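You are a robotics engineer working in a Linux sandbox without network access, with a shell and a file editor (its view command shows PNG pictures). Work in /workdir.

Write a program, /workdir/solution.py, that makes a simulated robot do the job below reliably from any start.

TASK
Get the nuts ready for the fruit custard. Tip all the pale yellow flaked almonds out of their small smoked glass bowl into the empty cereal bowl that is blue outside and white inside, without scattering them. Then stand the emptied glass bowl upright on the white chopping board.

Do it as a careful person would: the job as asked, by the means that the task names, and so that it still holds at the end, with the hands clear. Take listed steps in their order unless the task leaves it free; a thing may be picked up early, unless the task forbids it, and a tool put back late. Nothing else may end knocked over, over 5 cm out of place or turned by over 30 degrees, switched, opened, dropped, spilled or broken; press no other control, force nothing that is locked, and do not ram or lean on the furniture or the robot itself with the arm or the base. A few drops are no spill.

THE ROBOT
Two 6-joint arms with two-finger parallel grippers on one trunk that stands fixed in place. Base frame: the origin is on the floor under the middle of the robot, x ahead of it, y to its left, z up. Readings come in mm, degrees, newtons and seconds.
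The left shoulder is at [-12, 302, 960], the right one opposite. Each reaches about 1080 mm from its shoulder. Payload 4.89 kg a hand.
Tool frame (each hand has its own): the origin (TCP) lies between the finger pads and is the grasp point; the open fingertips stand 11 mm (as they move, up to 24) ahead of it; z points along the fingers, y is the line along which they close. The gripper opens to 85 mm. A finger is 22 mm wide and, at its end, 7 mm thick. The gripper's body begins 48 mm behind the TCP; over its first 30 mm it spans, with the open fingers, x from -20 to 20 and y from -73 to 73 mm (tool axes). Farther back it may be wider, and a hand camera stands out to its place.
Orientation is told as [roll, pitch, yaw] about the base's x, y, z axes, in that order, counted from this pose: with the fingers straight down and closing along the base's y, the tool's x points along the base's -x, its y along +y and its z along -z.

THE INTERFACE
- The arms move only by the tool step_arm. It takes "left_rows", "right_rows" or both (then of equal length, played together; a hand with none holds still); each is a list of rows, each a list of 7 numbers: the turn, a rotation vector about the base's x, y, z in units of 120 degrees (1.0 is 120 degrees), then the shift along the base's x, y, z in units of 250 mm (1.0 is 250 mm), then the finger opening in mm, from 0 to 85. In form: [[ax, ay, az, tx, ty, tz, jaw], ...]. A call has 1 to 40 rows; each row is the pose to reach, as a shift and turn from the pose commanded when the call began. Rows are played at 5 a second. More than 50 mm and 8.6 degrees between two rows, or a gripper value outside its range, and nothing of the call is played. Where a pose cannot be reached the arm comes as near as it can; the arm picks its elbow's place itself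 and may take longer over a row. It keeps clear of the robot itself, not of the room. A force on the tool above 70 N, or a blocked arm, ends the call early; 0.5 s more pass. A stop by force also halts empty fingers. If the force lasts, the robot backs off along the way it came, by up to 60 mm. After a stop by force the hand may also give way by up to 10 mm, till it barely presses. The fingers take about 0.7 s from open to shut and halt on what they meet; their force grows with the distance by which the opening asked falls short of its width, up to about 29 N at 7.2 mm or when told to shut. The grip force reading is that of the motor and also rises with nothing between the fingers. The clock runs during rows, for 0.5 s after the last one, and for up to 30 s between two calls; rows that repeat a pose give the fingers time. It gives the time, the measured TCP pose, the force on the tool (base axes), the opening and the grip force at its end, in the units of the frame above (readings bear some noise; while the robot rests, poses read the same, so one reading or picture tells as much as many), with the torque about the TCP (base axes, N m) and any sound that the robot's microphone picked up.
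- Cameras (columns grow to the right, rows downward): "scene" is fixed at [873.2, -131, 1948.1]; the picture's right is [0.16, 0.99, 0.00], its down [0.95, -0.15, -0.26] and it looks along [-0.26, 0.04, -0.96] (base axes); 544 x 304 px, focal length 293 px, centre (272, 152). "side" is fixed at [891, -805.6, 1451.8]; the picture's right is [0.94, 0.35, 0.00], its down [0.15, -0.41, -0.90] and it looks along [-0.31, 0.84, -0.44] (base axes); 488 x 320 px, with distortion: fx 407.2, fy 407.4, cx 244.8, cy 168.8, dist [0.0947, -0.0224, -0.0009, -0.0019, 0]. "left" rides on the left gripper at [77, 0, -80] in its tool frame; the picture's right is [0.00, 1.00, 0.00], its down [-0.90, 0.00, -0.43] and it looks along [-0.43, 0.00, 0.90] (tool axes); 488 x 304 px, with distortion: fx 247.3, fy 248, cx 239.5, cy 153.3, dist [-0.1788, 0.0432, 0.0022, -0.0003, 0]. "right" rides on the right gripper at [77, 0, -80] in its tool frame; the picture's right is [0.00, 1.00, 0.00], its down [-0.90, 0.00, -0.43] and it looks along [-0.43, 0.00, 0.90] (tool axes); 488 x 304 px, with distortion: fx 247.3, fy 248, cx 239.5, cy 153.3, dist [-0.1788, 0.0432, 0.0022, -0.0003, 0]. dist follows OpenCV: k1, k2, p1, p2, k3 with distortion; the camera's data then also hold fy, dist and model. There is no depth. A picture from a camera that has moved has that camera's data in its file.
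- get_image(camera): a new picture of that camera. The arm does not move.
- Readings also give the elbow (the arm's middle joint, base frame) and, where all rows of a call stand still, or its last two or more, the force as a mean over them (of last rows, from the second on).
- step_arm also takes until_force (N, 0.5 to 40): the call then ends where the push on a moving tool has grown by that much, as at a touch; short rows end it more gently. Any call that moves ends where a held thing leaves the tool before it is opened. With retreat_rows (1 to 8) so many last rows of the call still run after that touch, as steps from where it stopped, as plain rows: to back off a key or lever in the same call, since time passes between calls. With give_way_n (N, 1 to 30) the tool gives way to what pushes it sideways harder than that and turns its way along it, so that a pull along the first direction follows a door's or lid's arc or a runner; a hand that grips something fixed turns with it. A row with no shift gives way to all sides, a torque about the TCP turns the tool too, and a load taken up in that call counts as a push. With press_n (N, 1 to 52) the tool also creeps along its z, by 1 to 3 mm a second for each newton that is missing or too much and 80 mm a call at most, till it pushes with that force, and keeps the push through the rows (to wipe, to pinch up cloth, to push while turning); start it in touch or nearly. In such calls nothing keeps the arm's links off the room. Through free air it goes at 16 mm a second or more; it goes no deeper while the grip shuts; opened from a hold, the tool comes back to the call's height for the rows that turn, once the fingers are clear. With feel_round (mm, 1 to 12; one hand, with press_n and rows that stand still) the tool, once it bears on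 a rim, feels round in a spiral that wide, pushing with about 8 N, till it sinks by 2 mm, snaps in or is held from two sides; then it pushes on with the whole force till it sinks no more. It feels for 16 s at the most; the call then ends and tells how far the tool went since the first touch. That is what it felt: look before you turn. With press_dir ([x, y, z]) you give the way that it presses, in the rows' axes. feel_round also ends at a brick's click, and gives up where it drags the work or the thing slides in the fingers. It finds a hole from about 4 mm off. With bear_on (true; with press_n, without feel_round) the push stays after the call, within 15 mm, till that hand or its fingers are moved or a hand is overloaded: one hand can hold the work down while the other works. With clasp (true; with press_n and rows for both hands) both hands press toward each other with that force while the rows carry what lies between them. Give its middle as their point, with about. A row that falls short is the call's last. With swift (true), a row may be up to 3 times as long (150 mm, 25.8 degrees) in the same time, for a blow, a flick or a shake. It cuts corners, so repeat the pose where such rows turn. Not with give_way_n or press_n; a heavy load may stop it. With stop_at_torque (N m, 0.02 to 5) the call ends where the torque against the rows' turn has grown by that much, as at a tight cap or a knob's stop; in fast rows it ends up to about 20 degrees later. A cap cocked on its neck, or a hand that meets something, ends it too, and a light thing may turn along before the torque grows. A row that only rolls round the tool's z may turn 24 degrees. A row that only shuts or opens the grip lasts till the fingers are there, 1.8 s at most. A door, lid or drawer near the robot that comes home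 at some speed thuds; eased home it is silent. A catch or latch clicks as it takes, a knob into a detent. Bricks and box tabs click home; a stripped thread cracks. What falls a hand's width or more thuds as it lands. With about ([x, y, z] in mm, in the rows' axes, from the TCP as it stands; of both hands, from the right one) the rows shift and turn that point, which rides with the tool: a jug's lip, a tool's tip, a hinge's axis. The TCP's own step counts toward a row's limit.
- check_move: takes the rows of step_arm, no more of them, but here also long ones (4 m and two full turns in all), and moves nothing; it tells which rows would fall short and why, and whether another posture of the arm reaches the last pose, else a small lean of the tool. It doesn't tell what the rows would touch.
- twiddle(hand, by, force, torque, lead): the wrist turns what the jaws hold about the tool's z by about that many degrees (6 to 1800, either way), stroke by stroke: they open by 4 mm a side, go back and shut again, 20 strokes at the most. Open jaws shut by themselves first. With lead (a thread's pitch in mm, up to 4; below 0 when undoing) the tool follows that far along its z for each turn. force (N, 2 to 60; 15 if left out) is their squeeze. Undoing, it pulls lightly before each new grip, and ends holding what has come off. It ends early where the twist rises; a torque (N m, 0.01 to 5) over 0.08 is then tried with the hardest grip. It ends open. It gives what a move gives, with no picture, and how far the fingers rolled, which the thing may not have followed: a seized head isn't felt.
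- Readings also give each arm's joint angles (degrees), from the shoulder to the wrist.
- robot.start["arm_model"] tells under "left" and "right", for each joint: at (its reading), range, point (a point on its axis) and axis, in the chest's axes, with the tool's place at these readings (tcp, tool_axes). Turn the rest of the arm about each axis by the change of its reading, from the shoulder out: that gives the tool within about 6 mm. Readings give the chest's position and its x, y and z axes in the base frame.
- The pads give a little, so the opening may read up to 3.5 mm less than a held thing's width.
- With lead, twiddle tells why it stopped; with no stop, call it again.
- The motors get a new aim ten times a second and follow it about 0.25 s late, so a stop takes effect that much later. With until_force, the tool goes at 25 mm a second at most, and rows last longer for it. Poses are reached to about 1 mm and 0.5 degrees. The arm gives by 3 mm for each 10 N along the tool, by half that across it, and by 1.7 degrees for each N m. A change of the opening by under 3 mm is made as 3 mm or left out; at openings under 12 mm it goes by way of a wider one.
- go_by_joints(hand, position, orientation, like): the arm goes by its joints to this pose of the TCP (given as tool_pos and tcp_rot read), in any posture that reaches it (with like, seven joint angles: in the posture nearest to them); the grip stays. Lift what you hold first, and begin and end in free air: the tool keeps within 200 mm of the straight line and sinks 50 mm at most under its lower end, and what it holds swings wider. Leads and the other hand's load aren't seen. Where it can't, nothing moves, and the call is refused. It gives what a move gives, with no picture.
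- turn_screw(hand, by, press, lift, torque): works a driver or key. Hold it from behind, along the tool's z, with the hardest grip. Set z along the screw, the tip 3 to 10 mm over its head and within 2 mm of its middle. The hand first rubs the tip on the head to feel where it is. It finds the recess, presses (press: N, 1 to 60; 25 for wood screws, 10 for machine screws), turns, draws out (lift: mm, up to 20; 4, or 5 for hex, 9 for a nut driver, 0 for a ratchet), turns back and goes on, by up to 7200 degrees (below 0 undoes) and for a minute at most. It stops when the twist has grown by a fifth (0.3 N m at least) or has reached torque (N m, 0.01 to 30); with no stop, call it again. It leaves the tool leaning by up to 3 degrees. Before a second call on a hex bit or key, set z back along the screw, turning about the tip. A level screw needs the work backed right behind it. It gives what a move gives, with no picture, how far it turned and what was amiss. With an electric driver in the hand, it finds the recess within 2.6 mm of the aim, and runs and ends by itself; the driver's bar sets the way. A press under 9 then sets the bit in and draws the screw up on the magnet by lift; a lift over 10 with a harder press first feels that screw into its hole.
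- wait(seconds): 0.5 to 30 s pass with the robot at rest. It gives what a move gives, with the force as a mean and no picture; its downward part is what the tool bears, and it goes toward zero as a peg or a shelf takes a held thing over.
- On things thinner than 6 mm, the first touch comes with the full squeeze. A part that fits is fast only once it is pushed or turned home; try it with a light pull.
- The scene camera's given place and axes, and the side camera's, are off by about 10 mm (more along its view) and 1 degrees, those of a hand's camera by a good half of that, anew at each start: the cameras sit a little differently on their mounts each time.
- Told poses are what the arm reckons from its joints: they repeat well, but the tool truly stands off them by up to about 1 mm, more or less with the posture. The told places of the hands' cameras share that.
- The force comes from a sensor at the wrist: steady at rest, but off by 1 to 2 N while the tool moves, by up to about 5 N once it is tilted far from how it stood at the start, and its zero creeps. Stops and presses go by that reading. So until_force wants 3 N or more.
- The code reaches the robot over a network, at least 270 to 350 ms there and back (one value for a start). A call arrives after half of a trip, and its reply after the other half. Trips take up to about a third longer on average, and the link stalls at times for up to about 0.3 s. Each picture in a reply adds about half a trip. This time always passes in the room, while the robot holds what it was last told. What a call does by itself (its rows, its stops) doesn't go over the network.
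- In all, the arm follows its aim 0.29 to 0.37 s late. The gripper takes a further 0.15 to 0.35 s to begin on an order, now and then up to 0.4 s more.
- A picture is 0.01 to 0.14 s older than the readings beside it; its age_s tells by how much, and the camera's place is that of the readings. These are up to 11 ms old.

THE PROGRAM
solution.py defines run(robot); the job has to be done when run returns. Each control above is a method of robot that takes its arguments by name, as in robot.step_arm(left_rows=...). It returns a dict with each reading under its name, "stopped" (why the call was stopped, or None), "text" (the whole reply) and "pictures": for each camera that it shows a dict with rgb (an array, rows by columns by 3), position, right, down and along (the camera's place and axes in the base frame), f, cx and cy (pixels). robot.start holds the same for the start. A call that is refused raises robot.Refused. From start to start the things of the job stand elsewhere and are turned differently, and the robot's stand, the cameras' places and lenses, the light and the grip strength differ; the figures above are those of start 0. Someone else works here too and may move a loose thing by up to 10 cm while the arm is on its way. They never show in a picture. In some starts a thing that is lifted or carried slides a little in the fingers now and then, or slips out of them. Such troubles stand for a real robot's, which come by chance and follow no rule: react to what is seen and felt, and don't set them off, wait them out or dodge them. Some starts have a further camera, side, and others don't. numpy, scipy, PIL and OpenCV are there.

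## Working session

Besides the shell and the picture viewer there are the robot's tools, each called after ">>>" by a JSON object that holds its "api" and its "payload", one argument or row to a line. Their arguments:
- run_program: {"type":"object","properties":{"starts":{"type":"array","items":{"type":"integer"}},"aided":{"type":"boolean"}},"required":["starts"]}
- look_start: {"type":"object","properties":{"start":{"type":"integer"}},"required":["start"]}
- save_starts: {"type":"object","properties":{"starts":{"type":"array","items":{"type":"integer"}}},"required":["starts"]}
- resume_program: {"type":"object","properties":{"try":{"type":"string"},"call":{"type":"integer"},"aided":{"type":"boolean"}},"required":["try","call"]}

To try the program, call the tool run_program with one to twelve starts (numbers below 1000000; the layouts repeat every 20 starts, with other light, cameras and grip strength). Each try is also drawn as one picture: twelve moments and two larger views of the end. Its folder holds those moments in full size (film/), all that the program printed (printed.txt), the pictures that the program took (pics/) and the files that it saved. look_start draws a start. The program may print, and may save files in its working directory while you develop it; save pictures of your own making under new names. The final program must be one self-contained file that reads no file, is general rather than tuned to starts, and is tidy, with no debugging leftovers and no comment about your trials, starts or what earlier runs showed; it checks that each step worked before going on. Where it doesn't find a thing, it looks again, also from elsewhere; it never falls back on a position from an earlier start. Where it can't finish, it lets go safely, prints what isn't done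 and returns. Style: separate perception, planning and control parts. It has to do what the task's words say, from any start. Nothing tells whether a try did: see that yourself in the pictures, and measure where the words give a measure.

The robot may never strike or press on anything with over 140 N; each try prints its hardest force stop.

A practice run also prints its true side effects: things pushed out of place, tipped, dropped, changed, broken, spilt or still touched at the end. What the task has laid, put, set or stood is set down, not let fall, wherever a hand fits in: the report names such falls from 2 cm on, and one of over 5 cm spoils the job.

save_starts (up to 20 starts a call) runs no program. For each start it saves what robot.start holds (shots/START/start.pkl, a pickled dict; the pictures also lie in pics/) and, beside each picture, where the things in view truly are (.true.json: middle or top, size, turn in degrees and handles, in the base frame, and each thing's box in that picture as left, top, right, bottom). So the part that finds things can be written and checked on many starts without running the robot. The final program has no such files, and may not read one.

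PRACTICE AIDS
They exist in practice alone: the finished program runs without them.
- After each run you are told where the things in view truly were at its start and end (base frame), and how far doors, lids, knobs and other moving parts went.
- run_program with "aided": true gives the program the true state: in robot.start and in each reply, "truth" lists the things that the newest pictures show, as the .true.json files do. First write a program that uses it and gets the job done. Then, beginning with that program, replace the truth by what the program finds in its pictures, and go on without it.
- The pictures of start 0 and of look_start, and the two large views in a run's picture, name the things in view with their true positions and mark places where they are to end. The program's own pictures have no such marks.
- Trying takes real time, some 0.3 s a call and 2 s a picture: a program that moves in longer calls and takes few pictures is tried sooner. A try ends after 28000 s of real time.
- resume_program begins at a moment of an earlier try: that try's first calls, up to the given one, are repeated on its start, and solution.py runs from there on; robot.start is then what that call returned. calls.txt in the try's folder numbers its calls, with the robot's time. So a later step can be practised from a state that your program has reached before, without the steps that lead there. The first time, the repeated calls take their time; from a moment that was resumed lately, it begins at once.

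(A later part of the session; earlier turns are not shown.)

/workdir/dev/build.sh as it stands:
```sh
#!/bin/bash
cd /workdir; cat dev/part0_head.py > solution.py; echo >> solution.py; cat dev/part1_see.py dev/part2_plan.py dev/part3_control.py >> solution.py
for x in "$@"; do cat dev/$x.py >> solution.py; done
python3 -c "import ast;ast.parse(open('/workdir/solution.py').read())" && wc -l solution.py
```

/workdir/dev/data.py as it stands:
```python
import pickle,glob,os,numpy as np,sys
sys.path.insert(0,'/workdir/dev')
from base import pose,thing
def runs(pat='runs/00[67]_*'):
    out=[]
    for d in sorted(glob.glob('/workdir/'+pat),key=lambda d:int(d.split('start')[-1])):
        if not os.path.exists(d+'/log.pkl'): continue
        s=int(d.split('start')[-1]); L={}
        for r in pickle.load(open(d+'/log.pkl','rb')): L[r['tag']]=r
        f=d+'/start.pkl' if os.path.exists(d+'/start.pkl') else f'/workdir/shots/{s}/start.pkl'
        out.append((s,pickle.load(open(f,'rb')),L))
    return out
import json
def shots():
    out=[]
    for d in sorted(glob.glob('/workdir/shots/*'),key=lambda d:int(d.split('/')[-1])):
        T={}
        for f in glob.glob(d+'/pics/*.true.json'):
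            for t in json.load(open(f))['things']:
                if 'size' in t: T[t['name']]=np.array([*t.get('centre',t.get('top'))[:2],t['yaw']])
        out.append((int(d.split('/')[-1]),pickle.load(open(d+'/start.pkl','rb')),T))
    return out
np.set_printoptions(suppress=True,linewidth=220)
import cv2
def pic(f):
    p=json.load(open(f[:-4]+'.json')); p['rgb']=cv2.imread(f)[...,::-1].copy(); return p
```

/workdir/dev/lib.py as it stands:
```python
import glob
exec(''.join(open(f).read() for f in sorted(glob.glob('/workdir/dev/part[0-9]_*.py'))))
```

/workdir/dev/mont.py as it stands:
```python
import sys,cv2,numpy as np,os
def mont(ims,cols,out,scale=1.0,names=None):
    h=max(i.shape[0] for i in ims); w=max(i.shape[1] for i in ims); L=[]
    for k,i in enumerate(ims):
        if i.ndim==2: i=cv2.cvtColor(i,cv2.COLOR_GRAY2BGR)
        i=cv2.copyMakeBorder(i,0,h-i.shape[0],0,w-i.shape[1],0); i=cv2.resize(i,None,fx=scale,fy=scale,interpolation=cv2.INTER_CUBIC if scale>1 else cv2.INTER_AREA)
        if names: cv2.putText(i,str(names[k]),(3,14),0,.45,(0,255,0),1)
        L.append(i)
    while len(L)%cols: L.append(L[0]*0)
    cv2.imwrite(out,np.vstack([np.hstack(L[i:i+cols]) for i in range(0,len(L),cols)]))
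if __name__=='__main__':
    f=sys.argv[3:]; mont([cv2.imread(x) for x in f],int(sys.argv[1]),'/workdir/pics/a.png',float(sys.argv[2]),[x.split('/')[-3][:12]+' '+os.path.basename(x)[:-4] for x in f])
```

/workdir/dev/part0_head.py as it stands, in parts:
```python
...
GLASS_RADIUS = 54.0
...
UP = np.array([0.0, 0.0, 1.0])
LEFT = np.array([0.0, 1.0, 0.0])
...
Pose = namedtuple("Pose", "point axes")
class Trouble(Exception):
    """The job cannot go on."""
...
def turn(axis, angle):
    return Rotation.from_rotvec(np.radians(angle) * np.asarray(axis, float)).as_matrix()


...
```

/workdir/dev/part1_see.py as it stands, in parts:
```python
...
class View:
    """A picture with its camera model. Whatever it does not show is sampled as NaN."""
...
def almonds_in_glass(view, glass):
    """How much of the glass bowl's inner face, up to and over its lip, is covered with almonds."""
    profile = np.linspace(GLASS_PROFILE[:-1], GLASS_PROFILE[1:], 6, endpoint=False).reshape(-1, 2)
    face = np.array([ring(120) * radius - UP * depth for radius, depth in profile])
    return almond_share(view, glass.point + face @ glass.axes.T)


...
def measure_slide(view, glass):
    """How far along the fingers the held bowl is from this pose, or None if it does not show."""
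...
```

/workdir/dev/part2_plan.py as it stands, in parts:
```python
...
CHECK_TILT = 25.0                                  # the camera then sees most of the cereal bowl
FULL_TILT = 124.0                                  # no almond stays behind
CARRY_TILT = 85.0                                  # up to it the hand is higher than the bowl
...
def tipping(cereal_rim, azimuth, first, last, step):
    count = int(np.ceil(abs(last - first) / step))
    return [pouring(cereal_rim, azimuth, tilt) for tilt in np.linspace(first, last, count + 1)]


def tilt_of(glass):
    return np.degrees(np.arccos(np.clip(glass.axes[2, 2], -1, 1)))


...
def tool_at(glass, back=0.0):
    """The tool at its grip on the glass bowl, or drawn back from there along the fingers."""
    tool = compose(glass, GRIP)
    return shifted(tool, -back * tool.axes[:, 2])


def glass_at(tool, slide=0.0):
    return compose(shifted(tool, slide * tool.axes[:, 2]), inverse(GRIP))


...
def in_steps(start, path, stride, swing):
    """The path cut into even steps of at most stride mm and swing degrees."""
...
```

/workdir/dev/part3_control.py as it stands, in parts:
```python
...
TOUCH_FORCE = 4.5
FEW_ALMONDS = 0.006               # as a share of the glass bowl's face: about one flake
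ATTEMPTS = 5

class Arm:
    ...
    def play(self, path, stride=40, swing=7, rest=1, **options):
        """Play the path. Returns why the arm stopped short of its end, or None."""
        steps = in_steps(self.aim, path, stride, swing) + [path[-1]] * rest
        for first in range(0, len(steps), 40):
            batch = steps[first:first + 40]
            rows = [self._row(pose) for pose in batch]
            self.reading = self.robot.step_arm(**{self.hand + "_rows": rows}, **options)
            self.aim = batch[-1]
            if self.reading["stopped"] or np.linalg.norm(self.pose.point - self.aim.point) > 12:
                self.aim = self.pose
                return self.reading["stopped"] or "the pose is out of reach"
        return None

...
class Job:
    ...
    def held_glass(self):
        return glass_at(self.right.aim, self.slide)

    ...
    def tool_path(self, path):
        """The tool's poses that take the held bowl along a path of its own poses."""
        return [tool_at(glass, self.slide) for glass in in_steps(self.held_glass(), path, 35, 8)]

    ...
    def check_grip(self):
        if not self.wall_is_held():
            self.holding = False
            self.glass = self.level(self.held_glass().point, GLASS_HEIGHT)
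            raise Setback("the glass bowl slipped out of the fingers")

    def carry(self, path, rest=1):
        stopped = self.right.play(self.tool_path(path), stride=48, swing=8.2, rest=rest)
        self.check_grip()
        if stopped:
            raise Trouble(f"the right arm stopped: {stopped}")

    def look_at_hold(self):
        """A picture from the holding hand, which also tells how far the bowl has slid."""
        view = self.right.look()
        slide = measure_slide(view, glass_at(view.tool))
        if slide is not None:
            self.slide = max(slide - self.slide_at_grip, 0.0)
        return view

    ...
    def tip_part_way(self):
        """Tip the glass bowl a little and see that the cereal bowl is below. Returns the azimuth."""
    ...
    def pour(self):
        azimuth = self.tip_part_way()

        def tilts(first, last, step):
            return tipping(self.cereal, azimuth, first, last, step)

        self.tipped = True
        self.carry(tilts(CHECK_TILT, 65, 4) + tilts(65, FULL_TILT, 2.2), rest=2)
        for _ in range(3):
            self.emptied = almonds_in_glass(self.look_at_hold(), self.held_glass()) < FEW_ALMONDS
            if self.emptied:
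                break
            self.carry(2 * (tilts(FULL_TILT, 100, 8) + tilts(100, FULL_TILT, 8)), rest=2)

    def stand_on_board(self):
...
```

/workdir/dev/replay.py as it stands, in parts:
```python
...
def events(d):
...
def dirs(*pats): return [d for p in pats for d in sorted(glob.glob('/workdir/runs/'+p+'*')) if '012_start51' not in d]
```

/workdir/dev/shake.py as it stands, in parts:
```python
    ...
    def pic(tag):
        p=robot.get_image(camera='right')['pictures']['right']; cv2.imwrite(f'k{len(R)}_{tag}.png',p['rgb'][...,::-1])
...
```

```bash
cd /workdir && python3 - <<'E'
import re
p='dev/part2_plan.py'; s=open(p).read()
s=s.replace('''def tilt_of(glass):''','''def flicking(glass):
    """Two quick jerks of the tipped glass bowl, up and back about its lip, one pose a row."""
    lip = glass.point + glass.axes[:, 0] * GLASS_RADIUS
    axes = glass.axes @ turn(LEFT, -22)
    raised = Pose(lip + UP * 30 - axes[:, 0] * GLASS_RADIUS, axes)
    return 2 * [raised, raised, glass, glass]


def tilt_of(glass):''')
s=s.replace("FULL_TILT = 124.0                                  # no almond stays behind","FULL_TILT = 124.0                                  # the wall at the lip then slopes steeply down")
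open(p,'w').write(s)
p='dev/part3_control.py'; s=open(p).read()
s=s.replace("FEW_ALMONDS = 0.006               # as a share of the glass bowl's face: about one flake\nATTEMPTS = 5","FEW_ALMONDS = 0.001               # as a share of the glass bowl's face: less than one flake\nFLICKS = 4\nATTEMPTS = 5")
s=s.replace('''        """Play the path. Returns why the arm stopped short of its end, or None."""
        steps = in_steps(self.aim, path, stride, swing) + [path[-1]] * rest
        for first''','''        """Play the path. Returns why the arm stopped short of its end, or None."""
        return self.play_rows(in_steps(self.aim, path, stride, swing) + [path[-1]] * rest, **options)

    def play_rows(self, steps, **options):
        for first''')
s=s.replace('''    def carry(self, path, rest=1):
        stopped = self.right.play(self.tool_path(path), stride=48, swing=8.2, rest=rest)
        self.check_grip()
        if stopped:
            raise Trouble(f"the right arm stopped: {stopped}")
''','''    def check_carry(self, stopped):
        self.check_grip()
        if stopped:
            raise Trouble(f"the right arm stopped: {stopped}")

    def carry(self, path, rest=1):
        self.check_carry(self.right.play(self.tool_path(path), stride=48, swing=8.2, rest=rest))

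    def flick(self):
        """Shake off flakes that cling to the lip."""
        steps = [tool_at(glass, self.slide) for glass in flicking(self.held_glass())]
        self.check_carry(self.right.play_rows(steps, swift=True))
''')
s=s.replace('''        azimuth = self.tip_part_way()

        def tilts(first, last, step):
            return tipping(self.cereal, azimuth, first, last, step)

        self.tipped = True
        self.carry(tilts(CHECK_TILT, 65, 4) + tilts(65, FULL_TILT, 2.2), rest=2)
        for _ in range(3):
            self.emptied = almonds_in_glass(self.look_at_hold(), self.held_glass()) < FEW_ALMONDS
            if self.emptied:
                break
            self.carry(2 * (tilts(FULL_TILT, 100, 8) + tilts(100, FULL_TILT, 8)), rest=2)
''','''        azimuth = self.tip_part_way()
        self.tipped = True
        self.carry(tipping(self.cereal, azimuth, CHECK_TILT, 65, 4)
                   + tipping(self.cereal, azimuth, 65, FULL_TILT, 2.2), rest=2)
        for flicks in range(FLICKS + 1):
            if flicks:
                self.flick()
            self.emptied = almonds_in_glass(self.look_at_hold(), self.held_glass()) < FEW_ALMONDS
            if self.emptied:
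                break
''')
open(p,'w').write(s)
E
cat dev/trace.py dev/sum.py dev/fault1.py dev/fault3.py; dev/build.sh trace
```

```text
# ---- dev tracing
import time as _time
def _log(*a): print(*a,file=open('log.txt','a'))
def _f(x):
    if isinstance(x,Pose): return 'P'+_f(x.point)
    if isinstance(x,np.ndarray): return str(np.round(x,1))
    if isinstance(x,float): return '%.3f'%x
    if isinstance(x,(list,tuple)): return '['+' '.join(_f(y) for y in x)+']'
    return str(x)[:100]
def _wrap(f):
    def g(*a,**k):
        t=_time.process_time(); r=f(*a,**k); _log('   ',f.__name__,_f(r),'cpu %.1f'%(_time.process_time()-t)); return r
    return g
for _n in 'find_heap find_board find_cereal_bowl confirm_cereal_bowl find_glass_bowl measure_slide almonds_in_glass almonds_in_cereal_bowl measure_mount_error'.split(): globals()[_n]=_wrap(globals()[_n])
_cf=circle_fits
def circle_fits(*a):
    r=_cf(*a); _log('      fits',*('%.2f'%q for p,q in r)); return r
_bs=board_score
def board_score(v,a):
    r=_bs(v,a); i=np.unravel_index(r.argmax(),r.shape); d=np.linalg.norm(a.points-a.points[i],axis=2); _log('      board %.2f/%.2f'%(r.max(),r[d>40].max())); return r
Arm.choose_azimuth=_wrap(Arm.choose_azimuth)
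_play=Arm.play
def play(s,*a,**k):
    r=_play(s,*a,**k); R=s.reading; h=s.hand
    _log(h,'t',R['t'],R[h+'_tool_pos'],'open',R[h+'_opening'],'F',R[h+'_ft_force'],'q',np.round(R[h+'_joint angles']).astype(int).tolist(),(r or '')[:150]); return r
Arm.play=play
_cc=confirm_cereal_bowl
def confirm_cereal_bowl(v,e):
    _log('      confirm %.2f'%maximise(lambda x:cereal_rim_score(v,x),e,(8,8,3),(2,2,3))[1]); return _cc(v,e)
import sys,glob,re
for d in sorted(sum((glob.glob('/workdir/runs/'+p+'*') for p in sys.argv[1:]),[]),key=lambda d:(d.split('/')[-1][:3],int(d.split('start')[-1]))):
    try: L=open(d+'/log.txt').read().split('\n')
    except Exception: print(d,'nolog'); continue
    o=[];prev=''
    for l in L:
        w=l.split()
        if not w: continue
        if w[0]=='find_cereal_bowl': o.append('C'+'/'.join(prev.split()[1:3]))
        elif w[0]=='confirm': o.append('c'+w[1])
        elif w[0]=='fits': lastfit=w
        elif w[0]=='find_glass_bowl': o.append('G'+'/'.join(lastfit[1:3])+('z'+re.findall(r'[-\d.]+',l)[2] if 'None' not in l else 'None'))
        elif w[0]=='find_board': o.append('B'+prev.split()[1])
        elif w[0]=='measure_slide': o.append('s'+w[1][:4])
        elif w[0]=='almonds_in_glass' and float(w[1])<.2: o.append('a'+w[1])
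        elif w[0]=='almonds_in_cereal_bowl': o.append('A'+w[1])
        elif w[0]=='right' and 'stopped' in l: o.append('touch'+re.findall(r'[-\d.]+',l)[3])
        prev=l
    print(d.split('/')[-1],*o)

# ---- dev: stale beliefs (as if the things had been moved after they were seen), no side camera
def _once(name,attr,shift):
    f=getattr(Job,name); done=[]
    def g(s):
        f(s)
        if not done:
            done.append(1); setattr(s,attr,getattr(s,attr)+np.array(shift(s))); _log('FAULT',attr,_f(getattr(s,attr)))
    setattr(Job,name,g)
_rng=np.random.default_rng()
_once('find_glass_bowl','glass',lambda s:heading(_rng.uniform(120,200))*_rng.uniform(60,100))
_once('find_cereal_bowl','cereal',lambda s:heading(_rng.uniform(0,360))*_rng.uniform(70,100))
_once('find_board','board',lambda s:heading(_rng.uniform(-90,90))*_rng.uniform(50,85))
_run=run
def run(robot):
    robot.start['pictures'].pop('side',None); _run(robot)

# ---- dev: the wall is lost just after the first lift-off; the first confirmations fail
_carry=Job.carry; _c=[0]
def carry(s,path,rest=1):
    _c[0]+=1
    if _c[0]==1:
        a=s.right; a.move(shifted(a.aim,UP*6)); a.set_jaw(16); a.move(shifted(a.aim,-45*a.aim.axes[:,2])); a.set_jaw(0); _log('FAULT lost'); s.check_grip()
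    _carry(s,path,rest)
Job.carry=carry
def confirm_cereal_bowl(v,e): _log('FAULT confirm'); return None
_lfb=Job.look_for_board
def look_for_board(s,g):
    r=_lfb(s,g)
    if s.holding and s.held_glass().point[2]<s.worktop+90: _log('FAULT board'); return None
    return r
Job.look_for_board=look_for_board
1009 solution.py
```

>>> {"api": "run_program", "payload": {
  "starts": [61,68,72,18,74,75,76,77,78,79,80,81]
}}

```text
start 61: the program ran to its end; ended at 93 s after 30 calls; force stops 0; side effects: none; picture: runs/025_start61/film.png
truly, at the start (base frame, mm): smoked glass bowl middle [889.0, -158.0, 926.0], turned -90.0 degrees; cereal bowl middle [552.0, -189.0, 934.0], turned -75.0 degrees; chopping board top [545.0, 97.0, 912.0], turned -105.0 degrees; chopping board middle [545.0, 97.0, 906.0], turned -105.0 degrees; kitchen scale tare button middle [758.0, 189.0, 919.0], slid to -0.0 (shut 0.0, open 2.0); lid middle [888.0, 68.0, 1139.0], turned -24.0 degrees
truly, at the end (base frame, mm): smoked glass bowl middle [547.0, 98.0, 938.0], turned -92.0 degrees; cereal bowl middle [552.0, -189.0, 934.0], turned -75.0 degrees; chopping board top [545.0, 97.0, 912.0], turned -105.0 degrees; spoon middle [732.0, -415.0, 909.0], turned 85.0 degrees; fluted glass bowl middle [859.0, -393.0, 928.0], turned -90.0 degrees; teaspoon middle [768.0, -65.0, 907.0], turned -10.0 degrees; saffron box lid middle [897.0, -249.0, 930.0], turned -92.0 degrees; saffron box middle [896.0, -248.0, 925.0], turned -92.0 degrees
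truly, parts that move: kitchen scale tare button slides from 0 (shut) to 2 (open) mm: -0 at the start, -0 to -0 on the way, -0 at the end; top counter drawer slides from 0 (shut) to 475 (open) mm: 0 at the start, 0 to 0 on the way, 0 at the end
Done: the almonds are in the cereal bowl and the glass bowl stands on the board.

start 68: the program ran to its end; ended at 87 s after 28 calls; force stops 0; side effects: none; picture: runs/025_start68/film.png
truly, at the start (base frame, mm): smoked glass bowl middle [889.0, -109.0, 926.0], turned -90.0 degrees; cereal bowl middle [540.0, -134.0, 934.0], turned -83.0 degrees; chopping board top [537.0, 215.0, 912.0], turned -86.0 degrees; chopping board middle [537.0, 215.0, 906.0], turned -86.0 degrees
truly, at the end (base frame, mm): smoked glass bowl middle [535.0, 211.0, 938.0], turned -87.0 degrees; cereal bowl middle [540.0, -134.0, 934.0], turned -83.0 degrees; chopping board top [537.0, 215.0, 912.0], turned -86.0 degrees; spoon middle [732.0, -365.0, 909.0], turned 85.0 degrees; teaspoon middle [768.0, -15.0, 907.0], turned -10.0 degrees; fluted glass bowl middle [859.0, -344.0, 928.0], turned -90.0 degrees; saffron box lid middle [897.0, -199.0, 930.0], turned -92.0 degrees; chopping board middle [537.0, 215.0, 906.0], turned -86.0 degrees; saffron box middle [896.0, -198.0, 925.0], turned -92.0 degrees
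truly, parts that move: top counter drawer slides from 0 (shut) to 475 (open) mm: 0 at the start, 0 to 0 on the way, 0 at the end; kitchen scale tare button slides from 0 (shut) to 2 (open) mm: -0 at the start, -0 to -0 on the way, -0 at the end
Done: the almonds are in the cereal bowl and the glass bowl stands on the board.

start 72: the program ran to its end; ended at 91 s after 28 calls; force stops 0; side effects: none; picture: runs/025_start72/film.png
truly, at the start (base frame, mm): smoked glass bowl middle [889.0, -158.0, 926.0], turned -90.0 degrees; cereal bowl middle [585.0, -387.0, 934.0], turned 68.0 degrees; chopping board top [528.0, 82.0, 912.0], turned 96.0 degrees; chopping board middle [528.0, 82.0, 906.0], turned 96.0 degrees
truly, at the end (base frame, mm): smoked glass bowl middle [529.0, 85.0, 938.0], turned -88.0 degrees; cereal bowl middle [585.0, -387.0, 934.0], turned 68.0 degrees; chopping board top [528.0, 82.0, 912.0], turned 96.0 degrees; spoon middle [732.0, -415.0, 909.0], turned 85.0 degrees; fluted glass bowl middle [859.0, -393.0, 928.0], turned -90.0 degrees; whisk middle [775.0, -680.0, 927.0], turned 86.0 degrees; fluted glass bowl middle [900.0, -525.0, 928.0], turned -83.0 degrees
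truly, parts that move: top counter drawer slides from 0 (shut) to 475 (open) mm: 0 at the start, 0 to 0 on the way, 0 at the end; kitchen scale tare button slides from 0 (shut) to 2 (open) mm: -0 at the start, -0 to -0 on the way, -0 at the end
Done: the almonds are in the cereal bowl and the glass bowl stands on the board.

start 18: the program ran to its end; ended at 89 s after 28 calls; force stops 0; side effects: none; picture: runs/025_start18/film.png
truly, at the start (base frame, mm): smoked glass bowl middle [839.0, -109.0, 926.0], turned -90.0 degrees; cereal bowl middle [528.0, -259.0, 934.0], turned 134.0 degrees; chopping board top [509.0, 63.0, 912.0], turned 98.0 degrees; chopping board middle [509.0, 63.0, 906.0], turned 98.0 degrees
truly, at the end (base frame, mm): smoked glass bowl middle [506.0, 59.0, 938.0], turned -88.0 degrees; cereal bowl middle [528.0, -259.0, 934.0], turned 134.0 degrees; chopping board top [509.0, 63.0, 912.0], turned 98.0 degrees; spoon middle [682.0, -365.0, 909.0], turned 85.0 degrees; fluted glass bowl middle [809.0, -344.0, 928.0], turned -90.0 degrees; saffron box lid middle [847.0, -199.0, 930.0], turned -92.0 degrees; fluted glass bowl middle [850.0, -475.0, 928.0], turned -83.0 degrees; apple middle [880.0, -253.0, 944.0], turned -90.0 degrees; saffron box middle [846.0, -198.0, 925.0], turned -92.0 degrees
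truly, parts that move: top counter drawer slides from 0 (shut) to 475 (open) mm: 0 at the start, 0 to 0 on the way, 0 at the end; kitchen scale tare button slides from 0 (shut) to 2 (open) mm: -0 at the start, -0 to -0 on the way, -0 at the end
Done: the almonds are in the cereal bowl and the glass bowl stands on the board.

start 74: the program ran to its end; ended at 94 s after 30 calls; force stops 0; side effects: none; picture: runs/025_start74/film.png
truly, at the start (base frame, mm): smoked glass bowl middle [889.0, -109.0, 926.0], turned -90.0 degrees; cereal bowl middle [611.0, -360.0, 934.0], turned 1.0 degrees; chopping board top [553.0, 139.0, 912.0], turned -97.0 degrees; chopping board middle [553.0, 139.0, 906.0], turned -97.0 degrees
truly, at the end (base frame, mm): smoked glass bowl middle [558.0, 137.0, 938.0], turned -91.0 degrees; cereal bowl middle [611.0, -360.0, 934.0], turned 1.0 degrees; chopping board top [553.0, 139.0, 912.0], turned -97.0 degrees; spoon middle [732.0, -365.0, 909.0], turned 85.0 degrees; fluted glass bowl middle [859.0, -344.0, 928.0], turned -90.0 degrees; whisk middle [775.0, -630.0, 927.0], turned 86.0 degrees; fluted glass bowl middle [900.0, -475.0, 928.0], turned -83.0 degrees
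truly, parts that move: top counter drawer slides from 0 (shut) to 475 (open) mm: 0 at the start, 0 to 0 on the way, 0 at the end; kitchen scale tare button slides from 0 (shut) to 2 (open) mm: -0 at the start, -0 to -0 on the way, -0 at the end
Done: the almonds are in the cereal bowl and the glass bowl stands on the board.

start 75: the program ran to its end; ended at 90 s after 28 calls; force stops 0; side effects: none; picture: runs/025_start75/film.png
truly, at the start (base frame, mm): smoked glass bowl middle [839.0, -109.0, 926.0], turned -90.0 degrees; cereal bowl middle [521.0, -225.0, 934.0], turned -142.0 degrees; chopping board top [506.0, 133.0, 912.0], turned 83.0 degrees; chopping board middle [506.0, 133.0, 906.0], turned 83.0 degrees
truly, at the end (base frame, mm): smoked glass bowl middle [506.0, 140.0, 938.0], turned -88.0 degrees; cereal bowl middle [521.0, -225.0, 934.0], turned -142.0 degrees; chopping board top [506.0, 133.0, 912.0], turned 83.0 degrees; spoon middle [682.0, -365.0, 909.0], turned 85.0 degrees; fluted glass bowl middle [809.0, -344.0, 928.0], turned -90.0 degrees; saffron box lid middle [847.0, -199.0, 930.0], turned -92.0 degrees; saffron box middle [846.0, -198.0, 925.0], turned -92.0 degrees; apple middle [880.0, -253.0, 944.0], turned -90.0 degrees
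truly, parts that move: top counter drawer slides from 0 (shut) to 475 (open) mm: 0 at the start, 0 to 0 on the way, 0 at the end; kitchen scale tare button slides from 0 (shut) to 2 (open) mm: -0 at the start, -0 to -0 on the way, -0 at the end
Done: the almonds are in the cereal bowl and the glass bowl stands on the board.

start 76: the program ran to its end; ended at 92 s after 28 calls; force stops 0; side effects: none; picture: runs/025_start76/film.png
truly, at the start (base frame, mm): smoked glass bowl middle [889.0, -108.0, 926.0], turned -90.0 degrees; cereal bowl middle [541.0, -294.0, 934.0], turned 51.0 degrees; chopping board top [575.0, 120.0, 912.0], turned -90.0 degrees; chopping board middle [575.0, 120.0, 906.0], turned -90.0 degrees
truly, at the end (base frame, mm): smoked glass bowl middle [570.0, 124.0, 938.0], turned -89.0 degrees; cereal bowl middle [541.0, -294.0, 934.0], turned 50.0 degrees; chopping board top [575.0, 120.0, 912.0], turned -90.0 degrees; spoon middle [732.0, -365.0, 909.0], turned 85.0 degrees; fluted glass bowl middle [859.0, -343.0, 928.0], turned -90.0 degrees
truly, parts that move: top counter drawer slides from 0 (shut) to 475 (open) mm: 0 at the start, 0 to 0 on the way, 0 at the end; kitchen scale tare button slides from 0 (shut) to 2 (open) mm: -0 at the start, -0 to -0 on the way, -0 at the end
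Done: the almonds are in the cereal bowl and the glass bowl stands on the board.

start 77: the program ran to its end; ended at 87 s after 28 calls; force stops 0; side effects: none; picture: runs/025_start77/film.png
truly, at the start (base frame, mm): smoked glass bowl middle [889.0, -108.0, 926.0], turned -90.0 degrees; cereal bowl middle [572.0, -174.0, 934.0], turned 86.0 degrees; chopping board top [575.0, 120.0, 912.0], turned -90.0 degrees; chopping board middle [575.0, 120.0, 906.0], turned -90.0 degrees
truly, at the end (base frame, mm): smoked glass bowl middle [580.0, 121.0, 938.0], turned -90.0 degrees; cereal bowl middle [572.0, -174.0, 934.0], turned 86.0 degrees; chopping board top [575.0, 120.0, 912.0], turned -90.0 degrees; spoon middle [732.0, -365.0, 909.0], turned 85.0 degrees; fluted glass bowl middle [859.0, -343.0, 928.0], turned -90.0 degrees; saffron box lid middle [897.0, -199.0, 930.0], turned -92.0 degrees; saffron box middle [896.0, -198.0, 925.0], turned -92.0 degrees; apple middle [930.0, -252.0, 944.0], turned -90.0 degrees; teaspoon middle [768.0, -15.0, 907.0], turned -10.0 degrees; grape middle [935.0, -184.0, 933.0], turned -90.0 degrees; grape middle [959.0, -202.0, 958.0], turned -90.0 degrees
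truly, parts that move: top counter drawer slides from 0 (shut) to 475 (open) mm: 0 at the start, 0 to 0 on the way, 0 at the end; kitchen scale tare button slides from 0 (shut) to 2 (open) mm: -0 at the start, -0 to -0 on the way, -0 at the end
Done: the almonds are in the cereal bowl and the glass bowl stands on the board.

start 78: the program ran to its end; ended at 89 s after 28 calls; force stops 0; side effects: none; picture: runs/025_start78/film.png
truly, at the start (base frame, mm): smoked glass bowl middle [839.0, -108.0, 926.0], turned -90.0 degrees; cereal bowl middle [528.0, -259.0, 934.0], turned 135.0 degrees; chopping board top [509.0, 63.0, 912.0], turned 99.0 degrees; chopping board middle [509.0, 63.0, 906.0], turned 99.0 degrees
truly, at the end (base frame, mm): smoked glass bowl middle [511.0, 61.0, 938.0], turned -93.0 degrees; cereal bowl middle [528.0, -259.0, 934.0], turned 134.0 degrees; chopping board top [509.0, 63.0, 912.0], turned 98.0 degrees; spoon middle [682.0, -365.0, 909.0], turned 85.0 degrees; fluted glass bowl middle [809.0, -343.0, 928.0], turned -90.0 degrees; saffron box lid middle [847.0, -199.0, 930.0], turned -92.0 degrees; fluted glass bowl middle [850.0, -475.0, 928.0], turned -83.0 degrees; saffron box middle [846.0, -198.0, 925.0], turned -92.0 degrees; apple middle [880.0, -252.0, 944.0], turned -90.0 degrees
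truly, parts that move: kitchen scale tare button slides from 0 (shut) to 2 (open) mm: -0 at the start, -0 to -0 on the way, -0 at the end
Done: the almonds are in the cereal bowl and the glass bowl stands on the board.

start 79: the program ran to its end; ended at 88 s after 28 calls; force stops 0; side effects: none; picture: runs/025_start79/film.png
truly, at the start (base frame, mm): smoked glass bowl middle [889.0, -158.0, 926.0], turned -90.0 degrees; cereal bowl middle [565.0, -308.0, 934.0], turned 102.0 degrees; chopping board top [554.0, 179.0, 912.0], turned 114.0 degrees; chopping board middle [554.0, 179.0, 906.0], turned 114.0 degrees
truly, at the end (base frame, mm): smoked glass bowl middle [551.0, 177.0, 938.0], turned -82.0 degrees; cereal bowl middle [565.0, -308.0, 934.0], turned 101.0 degrees; chopping board top [554.0, 179.0, 912.0], turned 114.0 degrees; spoon middle [732.0, -415.0, 909.0], turned 85.0 degrees; fluted glass bowl middle [859.0, -393.0, 928.0], turned -90.0 degrees
truly, parts that move: top counter drawer slides from 0 (shut) to 475 (open) mm: 0 at the start, 0 to 0 on the way, 0 at the end; kitchen scale tare button slides from 0 (shut) to 2 (open) mm: -0 at the start, -0 to -0 on the way, -0 at the end
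Done: the almonds are in the cereal bowl and the glass bowl stands on the board.

start 80: the program ran to its end; ended at 90 s after 28 calls; force stops 0; side effects: none; picture: runs/025_start80/film.png
truly, at the start (base frame, mm): smoked glass bowl middle [939.0, -108.0, 926.0], turned -90.0 degrees; cereal bowl middle [573.0, -250.0, 934.0], turned 153.0 degrees; chopping board top [587.0, 99.0, 912.0], turned -79.0 degrees; chopping board middle [587.0, 99.0, 906.0], turned -79.0 degrees
truly, at the end (base frame, mm): smoked glass bowl middle [587.0, 109.0, 938.0], turned -94.0 degrees; cereal bowl middle [573.0, -250.0, 934.0], turned 153.0 degrees; chopping board top [587.0, 99.0, 912.0], turned -79.0 degrees; spoon middle [782.0, -365.0, 909.0], turned 85.0 degrees; fluted glass bowl middle [909.0, -343.0, 928.0], turned -90.0 degrees
truly, parts that move: top counter drawer slides from 0 (shut) to 475 (open) mm: 0 at the start, 0 to 0 on the way, 0 at the end; kitchen scale tare button slides from 0 (shut) to 2 (open) mm: -0 at the start, -0 to -0 on the way, -0 at the end
Done: the almonds are in the cereal bowl and the glass bowl stands on the board.

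start 81: the program ran to its end; ended at 90 s after 28 calls; force stops 0; side effects: none; picture: runs/025_start81/film.png
truly, at the start (base frame, mm): smoked glass bowl middle [889.0, -159.0, 926.0], turned -90.0 degrees; cereal bowl middle [552.0, -189.0, 934.0], turned -75.0 degrees; chopping board top [545.0, 97.0, 912.0], turned -105.0 degrees; chopping board middle [545.0, 97.0, 906.0], turned -105.0 degrees; spoon middle [732.0, -415.0, 909.0], turned 85.0 degrees
truly, at the end (base frame, mm): smoked glass bowl middle [535.0, 104.0, 938.0], turned -85.0 degrees; cereal bowl middle [552.0, -189.0, 934.0], turned -75.0 degrees; chopping board top [545.0, 97.0, 912.0], turned -105.0 degrees; spoon middle [732.0, -415.0, 909.0], turned 85.0 degrees; fluted glass bowl middle [859.0, -394.0, 928.0], turned -90.0 degrees; teaspoon middle [768.0, -65.0, 907.0], turned -10.0 degrees; saffron box lid middle [897.0, -249.0, 930.0], turned -92.0 degrees; saffron box middle [896.0, -248.0, 925.0], turned -92.0 degrees
truly, parts that move: top counter drawer slides from 0 (shut) to 475 (open) mm: 0 at the start, 0 to 0 on the way, 0 at the end; kitchen scale tare button slides from 0 (shut) to 2 (open) mm: -0 at the start, -0 to -0 on the way, -0 at the end
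Done: the almonds are in the cereal bowl and the glass bowl stands on the board.
```

```bash
cd /workdir && python3 dev/sum.py 025; cat dev/ends.py; python3 dev/ends.py 025
```

```text
025_start18 B0.87/0.41 C0.87/0.32 G0.38/0.08z951.4 G0.39/0.10z949.9 s-1.3 s-0.8 c0.47 s-0.7 a0.000 touch958.5 B0.84/0.41 a0.000 G0.60/0.05z962.6 B0.84/0.40 a0.000 C0.77/0.53 A1.000
025_start61 B0.87/0.41 C0.87/0.40 G0.42/0.08z950.2 G0.43/0.08z949.1 s-0.2 s5.25 c0.48 s6.62 a0.012 s12.0 a0.000 touch969.1 B0.63/0.42 a0.000 G0.63/0.05z962.2 B0.80/0.42 a0.000 C0.69/0.60 A1.000
025_start68 B0.74/0.49 C0.81/0.16 G0.43/0.08z952.5 G0.43/0.10z951.4 s2.50 s5.25 c0.39 s6.62 a0.000 touch968.4 B0.59/0.41 a0.000 G0.61/0.06z964.5 B0.68/0.53 a0.000 C0.65/0.35 A1.000
025_start72 B0.71/0.41 C0.81/0.33 G0.29/0.08z952.9 G0.39/0.09z951.4 s1.37 s0.25 c0.42 s-0.1 a0.000 touch960.6 B0.71/0.40 a0.000 G0.50/0.06z963.4 B0.71/0.46 a0.000 C0.61/0.40 A1.000
025_start74 B0.88/0.40 C0.73/0.41 a0.154 G0.48/0.09z949.9 G0.49/0.12z948.8 s0.00 s1.62 c0.45 s1.37 a0.003 s8.00 a0.000 touch969.2 B0.74/0.44 a0.000 G0.66/0.05z961.9 B0.84/0.38 a0.000 C0.63/0.16 A0.986
025_start75 B0.92/0.39 C0.84/0.19 G0.41/0.09z949.1 G0.42/0.10z948.8 s-1.0 s3.12 c0.40 s2.12 a0.000 touch965.2 B0.80/0.41 a0.000 G0.63/0.04z960.4 B0.87/0.34 a0.000 C0.72/0.42 A1.000
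025_start76 B0.93/0.42 C0.92/0.19 G0.52/0.10z952.1 G0.44/0.13z951. s0.00 s0.87 c0.45 s-0.3 a0.000 touch960.1 B0.78/0.40 a0.000 G0.71/0.06z964.1 B0.89/0.39 a0.000 C0.77/0.56 A0.958
025_start77 B0.94/0.41 C0.87/0.25 G0.34/0.06z950.6 G0.39/0.10z949.9 s1.87 s0.12 c0.41 s0.00 a0.000 touch958.9 B0.76/0.37 a0.000 G0.53/0.05z961.9 B0.87/0.39 a0.000 C0.72/0.48 A1.000
025_start78 B0.83/0.45 C0.76/0.49 G0.49/0.08z952.1 G0.45/0.12z950.6 s2.25 s0.87 c0.44 s1.00 a0.000 touch964.7 B0.76/0.46 a0.000 G0.67/0.07z963.8 B0.77/0.39 a0.000 C0.64/0.44 A1.000
025_start79 B0.87/0.41 C0.89/0.43 G0.37/0.07z952.1 G0.46/0.11z951.8 s1.62 s-0.1 c0.40 s0.00 a0.000 touch960.2 B0.79/0.52 a0.000 G0.61/0.04z964.1 B0.83/0.51 a0.000 C0.72/0.48 A1.000
025_start80 B0.86/0.43 C0.80/0.40 G0.35/0.08z949.5 G0.43/0.09z948.8 s-1.3 s4.00 c0.39 s7.25 a0.000 touch972.1 B0.82/0.38 a0.000 G0.56/0.05z961.1 B0.84/0.36 a0.000 C0.62/0.40 A1.000
025_start81 B0.80/0.42 C0.87/0.60 G0.46/0.08z951.4 G0.47/0.09z952.1 s1.25 s0.00 c0.45 s-0.1 a0.000 touch961.1 B0.55/0.39 a0.000 G0.67/0.05z963.8 B0.71/0.48 a0.000 C0.68/0.41 A1.000
import sys,glob,cv2; sys.path.insert(0,'/workdir/dev')
from mont import mont
ims=[];n=[]
for d in sorted(sum((glob.glob('/workdir/runs/'+p+'*') for p in sys.argv[1:]),[]),key=lambda d:int(d.split('start')[-1])):
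    f=sorted(glob.glob(d+'/pics/*_right.png')); k=d.split('start')[-1]
    a=cv2.imread(f[-1]); b=[x for x in f]
    ims+= [a[:, 110:440], cv2.imread(f[-3])[:, 60:390]]; n+=[k,k]
mont(ims,8,"/workdir/pics/a.png",0.66,n)
```

View /workdir/pics/a.png

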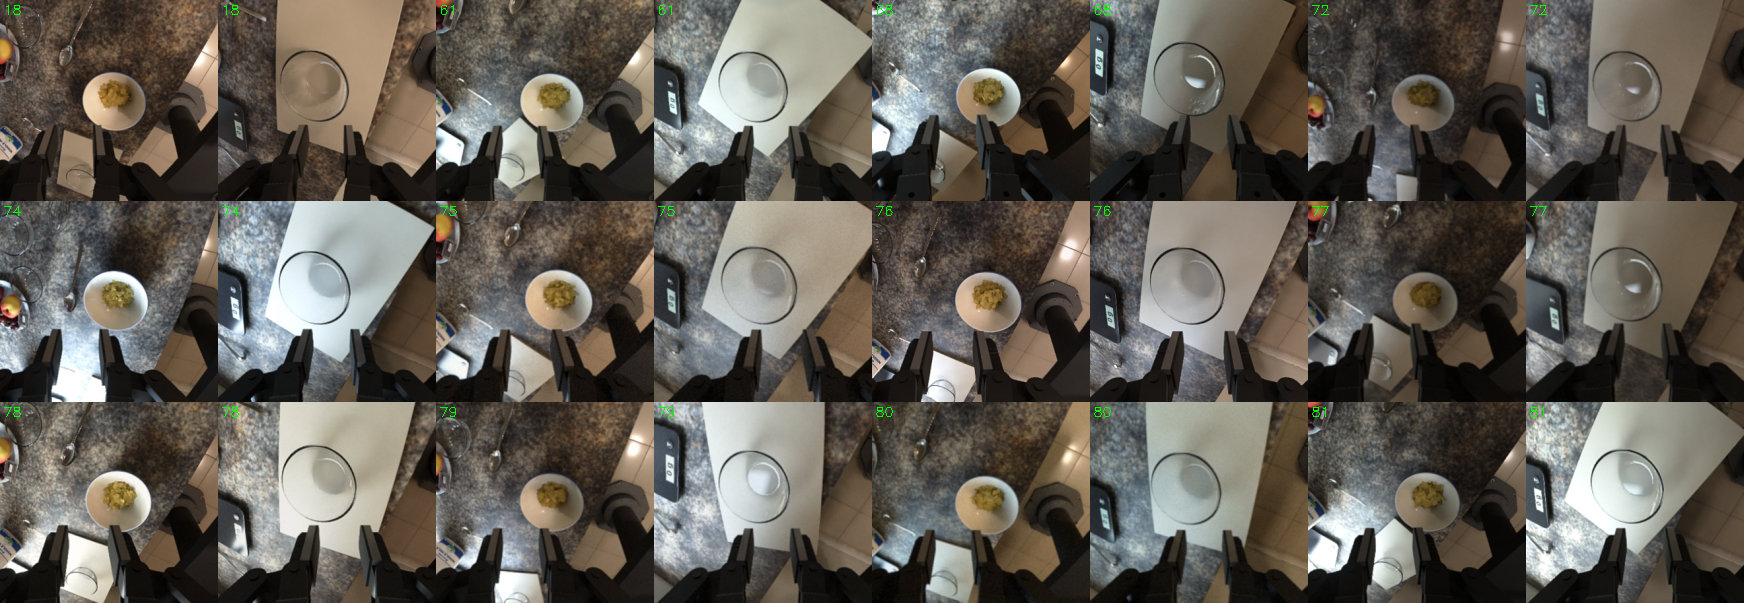

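```bash
cd /workdir && ls runs | tail -22; for d in runs/01[89]* runs/02[0-4]*; do echo $d; cat $d/printed.txt | head -12; ls $d/pics | tr '\n' ' '; echo; done; cat dev/replay.py dev/slides.sh
```

```text
017_start70
017_start72
017_start73
018_start61
019_start61
020_start68
021_start72
022_start61
023_start68
024_start72
025_start18
025_start61
025_start68
025_start72
025_start74
025_start75
025_start76
025_start77
025_start78
025_start79
025_start80
025_start81
runs/018_start61
rock 65.8 None 4.0
bob 68.8 None 4.0
side 72.0 None 4.0
fore 75.2 None 4.0
flick 78.4 None 4.0
big 81.6 None 4.0
026_right.json 026_right.png 028_right.json 028_right.png 031_right.json 031_right.png 033_right.json 033_right.png 036_right.json 036_right.png 038_right.json 038_right.png 041_right.json 041_right.png 
runs/019_start61
still 65.4 None 4.0
rock 69.5 None 4.0
bob 72.6 None 4.0
flick 75.8 None 4.4
027_right.json 027_right.png 028_right.json 028_right.png 030_right.json 030_right.png 033_right.json 033_right.png 035_right.json 035_right.png 038_right.json 038_right.png 
runs/020_start68
still 63.0 None 4.0
rock 67.0 None 4.0
bob 70.0 None 4.0
flick 73.1 None 4.0
025_right.json 025_right.png 026_right.json 026_right.png 028_right.json 028_right.png 031_right.json 031_right.png 033_right.json 033_right.png 036_right.json 036_right.png 
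runs/021_start72
still 64.4 None 4.8
rock 68.3 None 4.4
bob 71.1 None 4.4
flick 74.3 None 4.4
026_right.json 026_right.png 027_right.json 027_right.png 029_right.json 029_right.png 032_right.json 032_right.png 034_right.json 034_right.png 037_right.json 037_right.png 
runs/022_start61
flick 65.4 None 4.0
flick 68.5 None 4.0
027_right.json 027_right.png 028_right.json 028_right.png 030_right.json 030_right.png 033_right.json 033_right.png 
runs/023_start68
flick 63.0 None 4.0
flick 66.1 None 4.0
026_right.json 026_right.png 027_right.json 027_right.png 029_right.json 029_right.png 032_right.json 032_right.png 
runs/024_start72
flick 64.5 None 4.4
flick 67.5 None 4.4
027_right.json 027_right.png 028_right.json 028_right.png 030_right.json 030_right.png 033_right.json 033_right.png 
import sys,re,time; sys.path.insert(0,'/workdir/dev')
from data import *
exec(open('/workdir/dev/lib.py').read())
cv2.setNumThreads(1)
ST=pickle.load(open('/workdir/shots/0/start.pkl','rb'))
def nums(s): return np.array([float(x) for x in re.findall(r'-?\d+\.?\d*',s)])
def events(d):
    fs=iter(sorted(glob.glob(d+'/pics/*_right.png'))[1:]); m=Mount(ST,'right'); op=85; E=[]; errs=0
    for l in open(d+'/log.txt'):
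        w=l.split()
        if not w: continue
        if w[0]=='measure_mount_error':
            errs+=1
            if errs==2: m.error=nums(l)[:3]
        elif w[0]=='right': op=float(l.split('open')[1].split()[0])
        elif w[0] in('find_cereal_bowl','find_heap','find_glass_bowl','measure_slide','almonds_in_cereal_bowl'):
            E.append([w[0],next(fs),m,op,None if 'None' in l else nums(l.split('cpu')[0])])
        elif w[0]=='confirm_cereal_bowl':
            E.append([w[0],E[-1][1],m,op,None if 'None' in l else nums(l.split('cpu')[0])])
    return E
def view(e,blur=0,noise=0,gain=1):
    p=pic(e[1]); x=p['rgb'].astype(np.float32)*gain
    if blur: x=cv2.GaussianBlur(x,(0,0),blur)
    if noise: x+=np.random.default_rng(1).normal(0,noise,x.shape)
    p['rgb']=x.clip(0,255).astype(np.uint8); return View(p,e[2],e[3])
def dirs(*pats): return [d for p in pats for d in sorted(glob.glob('/workdir/runs/'+p+'*')) if '012_start51' not in d]
for d in "$@"; do echo -n "$(basename $d) $(grep MOVED $d/log.txt | tr '\n' ' '): "; grep -E "shut|lifted|carry|over|t40|t80|t124|back|board|down" $d/log.txt | grep -v MOVED | sed -E 's/ +([a-z0-9]+) \[.*\] tilt ([0-9]+) in hand \[(.*)\] t [0-9.]+ Fz ([-0-9.]+) op ([-0-9.]+) ([0-9.]+).*/\1 \2 \3 \5/' | awk '{printf "%s:%s(%.0f,%.0f)%s ", $1,$2,$3,$5,$6}'; echo; done
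```

```bash
cd /workdir && cat > dev/t24.py <<'E'
import sys; sys.path.insert(0,'/workdir/dev')
from replay import *
for d in dirs('018','019','020','021','022','023','024'):
    k=d.split('start')[-1]
    E=events('/workdir/runs/017_start'+k); m=E[0][2]
    o=[]
    for f in sorted(glob.glob(d+'/pics/*_right.png')):
        v=View(pic(f),m,4.0); s=measure_slide(v,glass_at(v.tool)); o.append(None if s is None else round(s,1))
    print(d.split('/')[-1],[l.split()[0] for l in open(d+'/printed.txt')],o, '| orig', [e[4] for e in E if e[0]=='measure_slide'])
E
python3 dev/t24.py
```

```text
018_start61 ['rock', 'bob', 'side', 'fore', 'flick', 'big'] [np.float64(3.4), np.float64(4.5), np.float64(4.5), np.float64(3.2), np.float64(8.0), np.float64(8.0), np.float64(8.0)] | orig [array([0.375]), array([0.625]), array([4.375])]
019_start61 ['still', 'rock', 'bob', 'flick'] [np.float64(3.4), np.float64(3.4), np.float64(3.2), np.float64(4.5), np.float64(4.5), np.float64(4.5)] | orig [array([0.375]), array([0.625]), array([4.375])]
020_start68 ['still', 'rock', 'bob', 'flick'] [np.float64(0.1), np.float64(0.0), np.float64(0.1), np.float64(0.0), np.float64(2.2), np.float64(2.2)] | orig [array([2.]), array([2.375]), array([4.375])]
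021_start72 ['still', 'rock', 'bob', 'flick'] [np.float64(-0.8), np.float64(-0.6), np.float64(-0.6), np.float64(4.9), np.float64(5.0), np.float64(4.4)] | orig [array([1.5]), array([0.5]), array([0.125])]
022_start61 ['flick', 'flick'] [np.float64(3.4), np.float64(3.4), np.float64(4.5), np.float64(11.5)] | orig [array([0.375]), array([0.625]), array([4.375])]
023_start68 ['flick', 'flick'] [np.float64(0.2), np.float64(0.1), np.float64(4.4), np.float64(4.4)] | orig [array([2.]), array([2.375]), array([4.375])]
024_start72 ['flick', 'flick'] [np.float64(-0.6), np.float64(-0.5), np.float64(-2.2), np.float64(-2.8)] | orig [array([1.5]), array([0.5]), array([0.125])]
```

```bash
cd /workdir && python3 - <<'E'
p='dev/part3_control.py'; s=open(p).read()
s=s.replace("FLICKS = 4\n","LONG_SLIDE = 12.0                 # half of the wall's length between the pads\nFLICKS = 4\n")
s=s.replace('''            if self.emptied:
                break

    def stand_on_board''','''            if self.emptied or self.slide > LONG_SLIDE:
                break

    def stand_on_board''')
open(p,'w').write(s)
E
dev/build.sh trace fault1
```

```text
1026 solution.py
```

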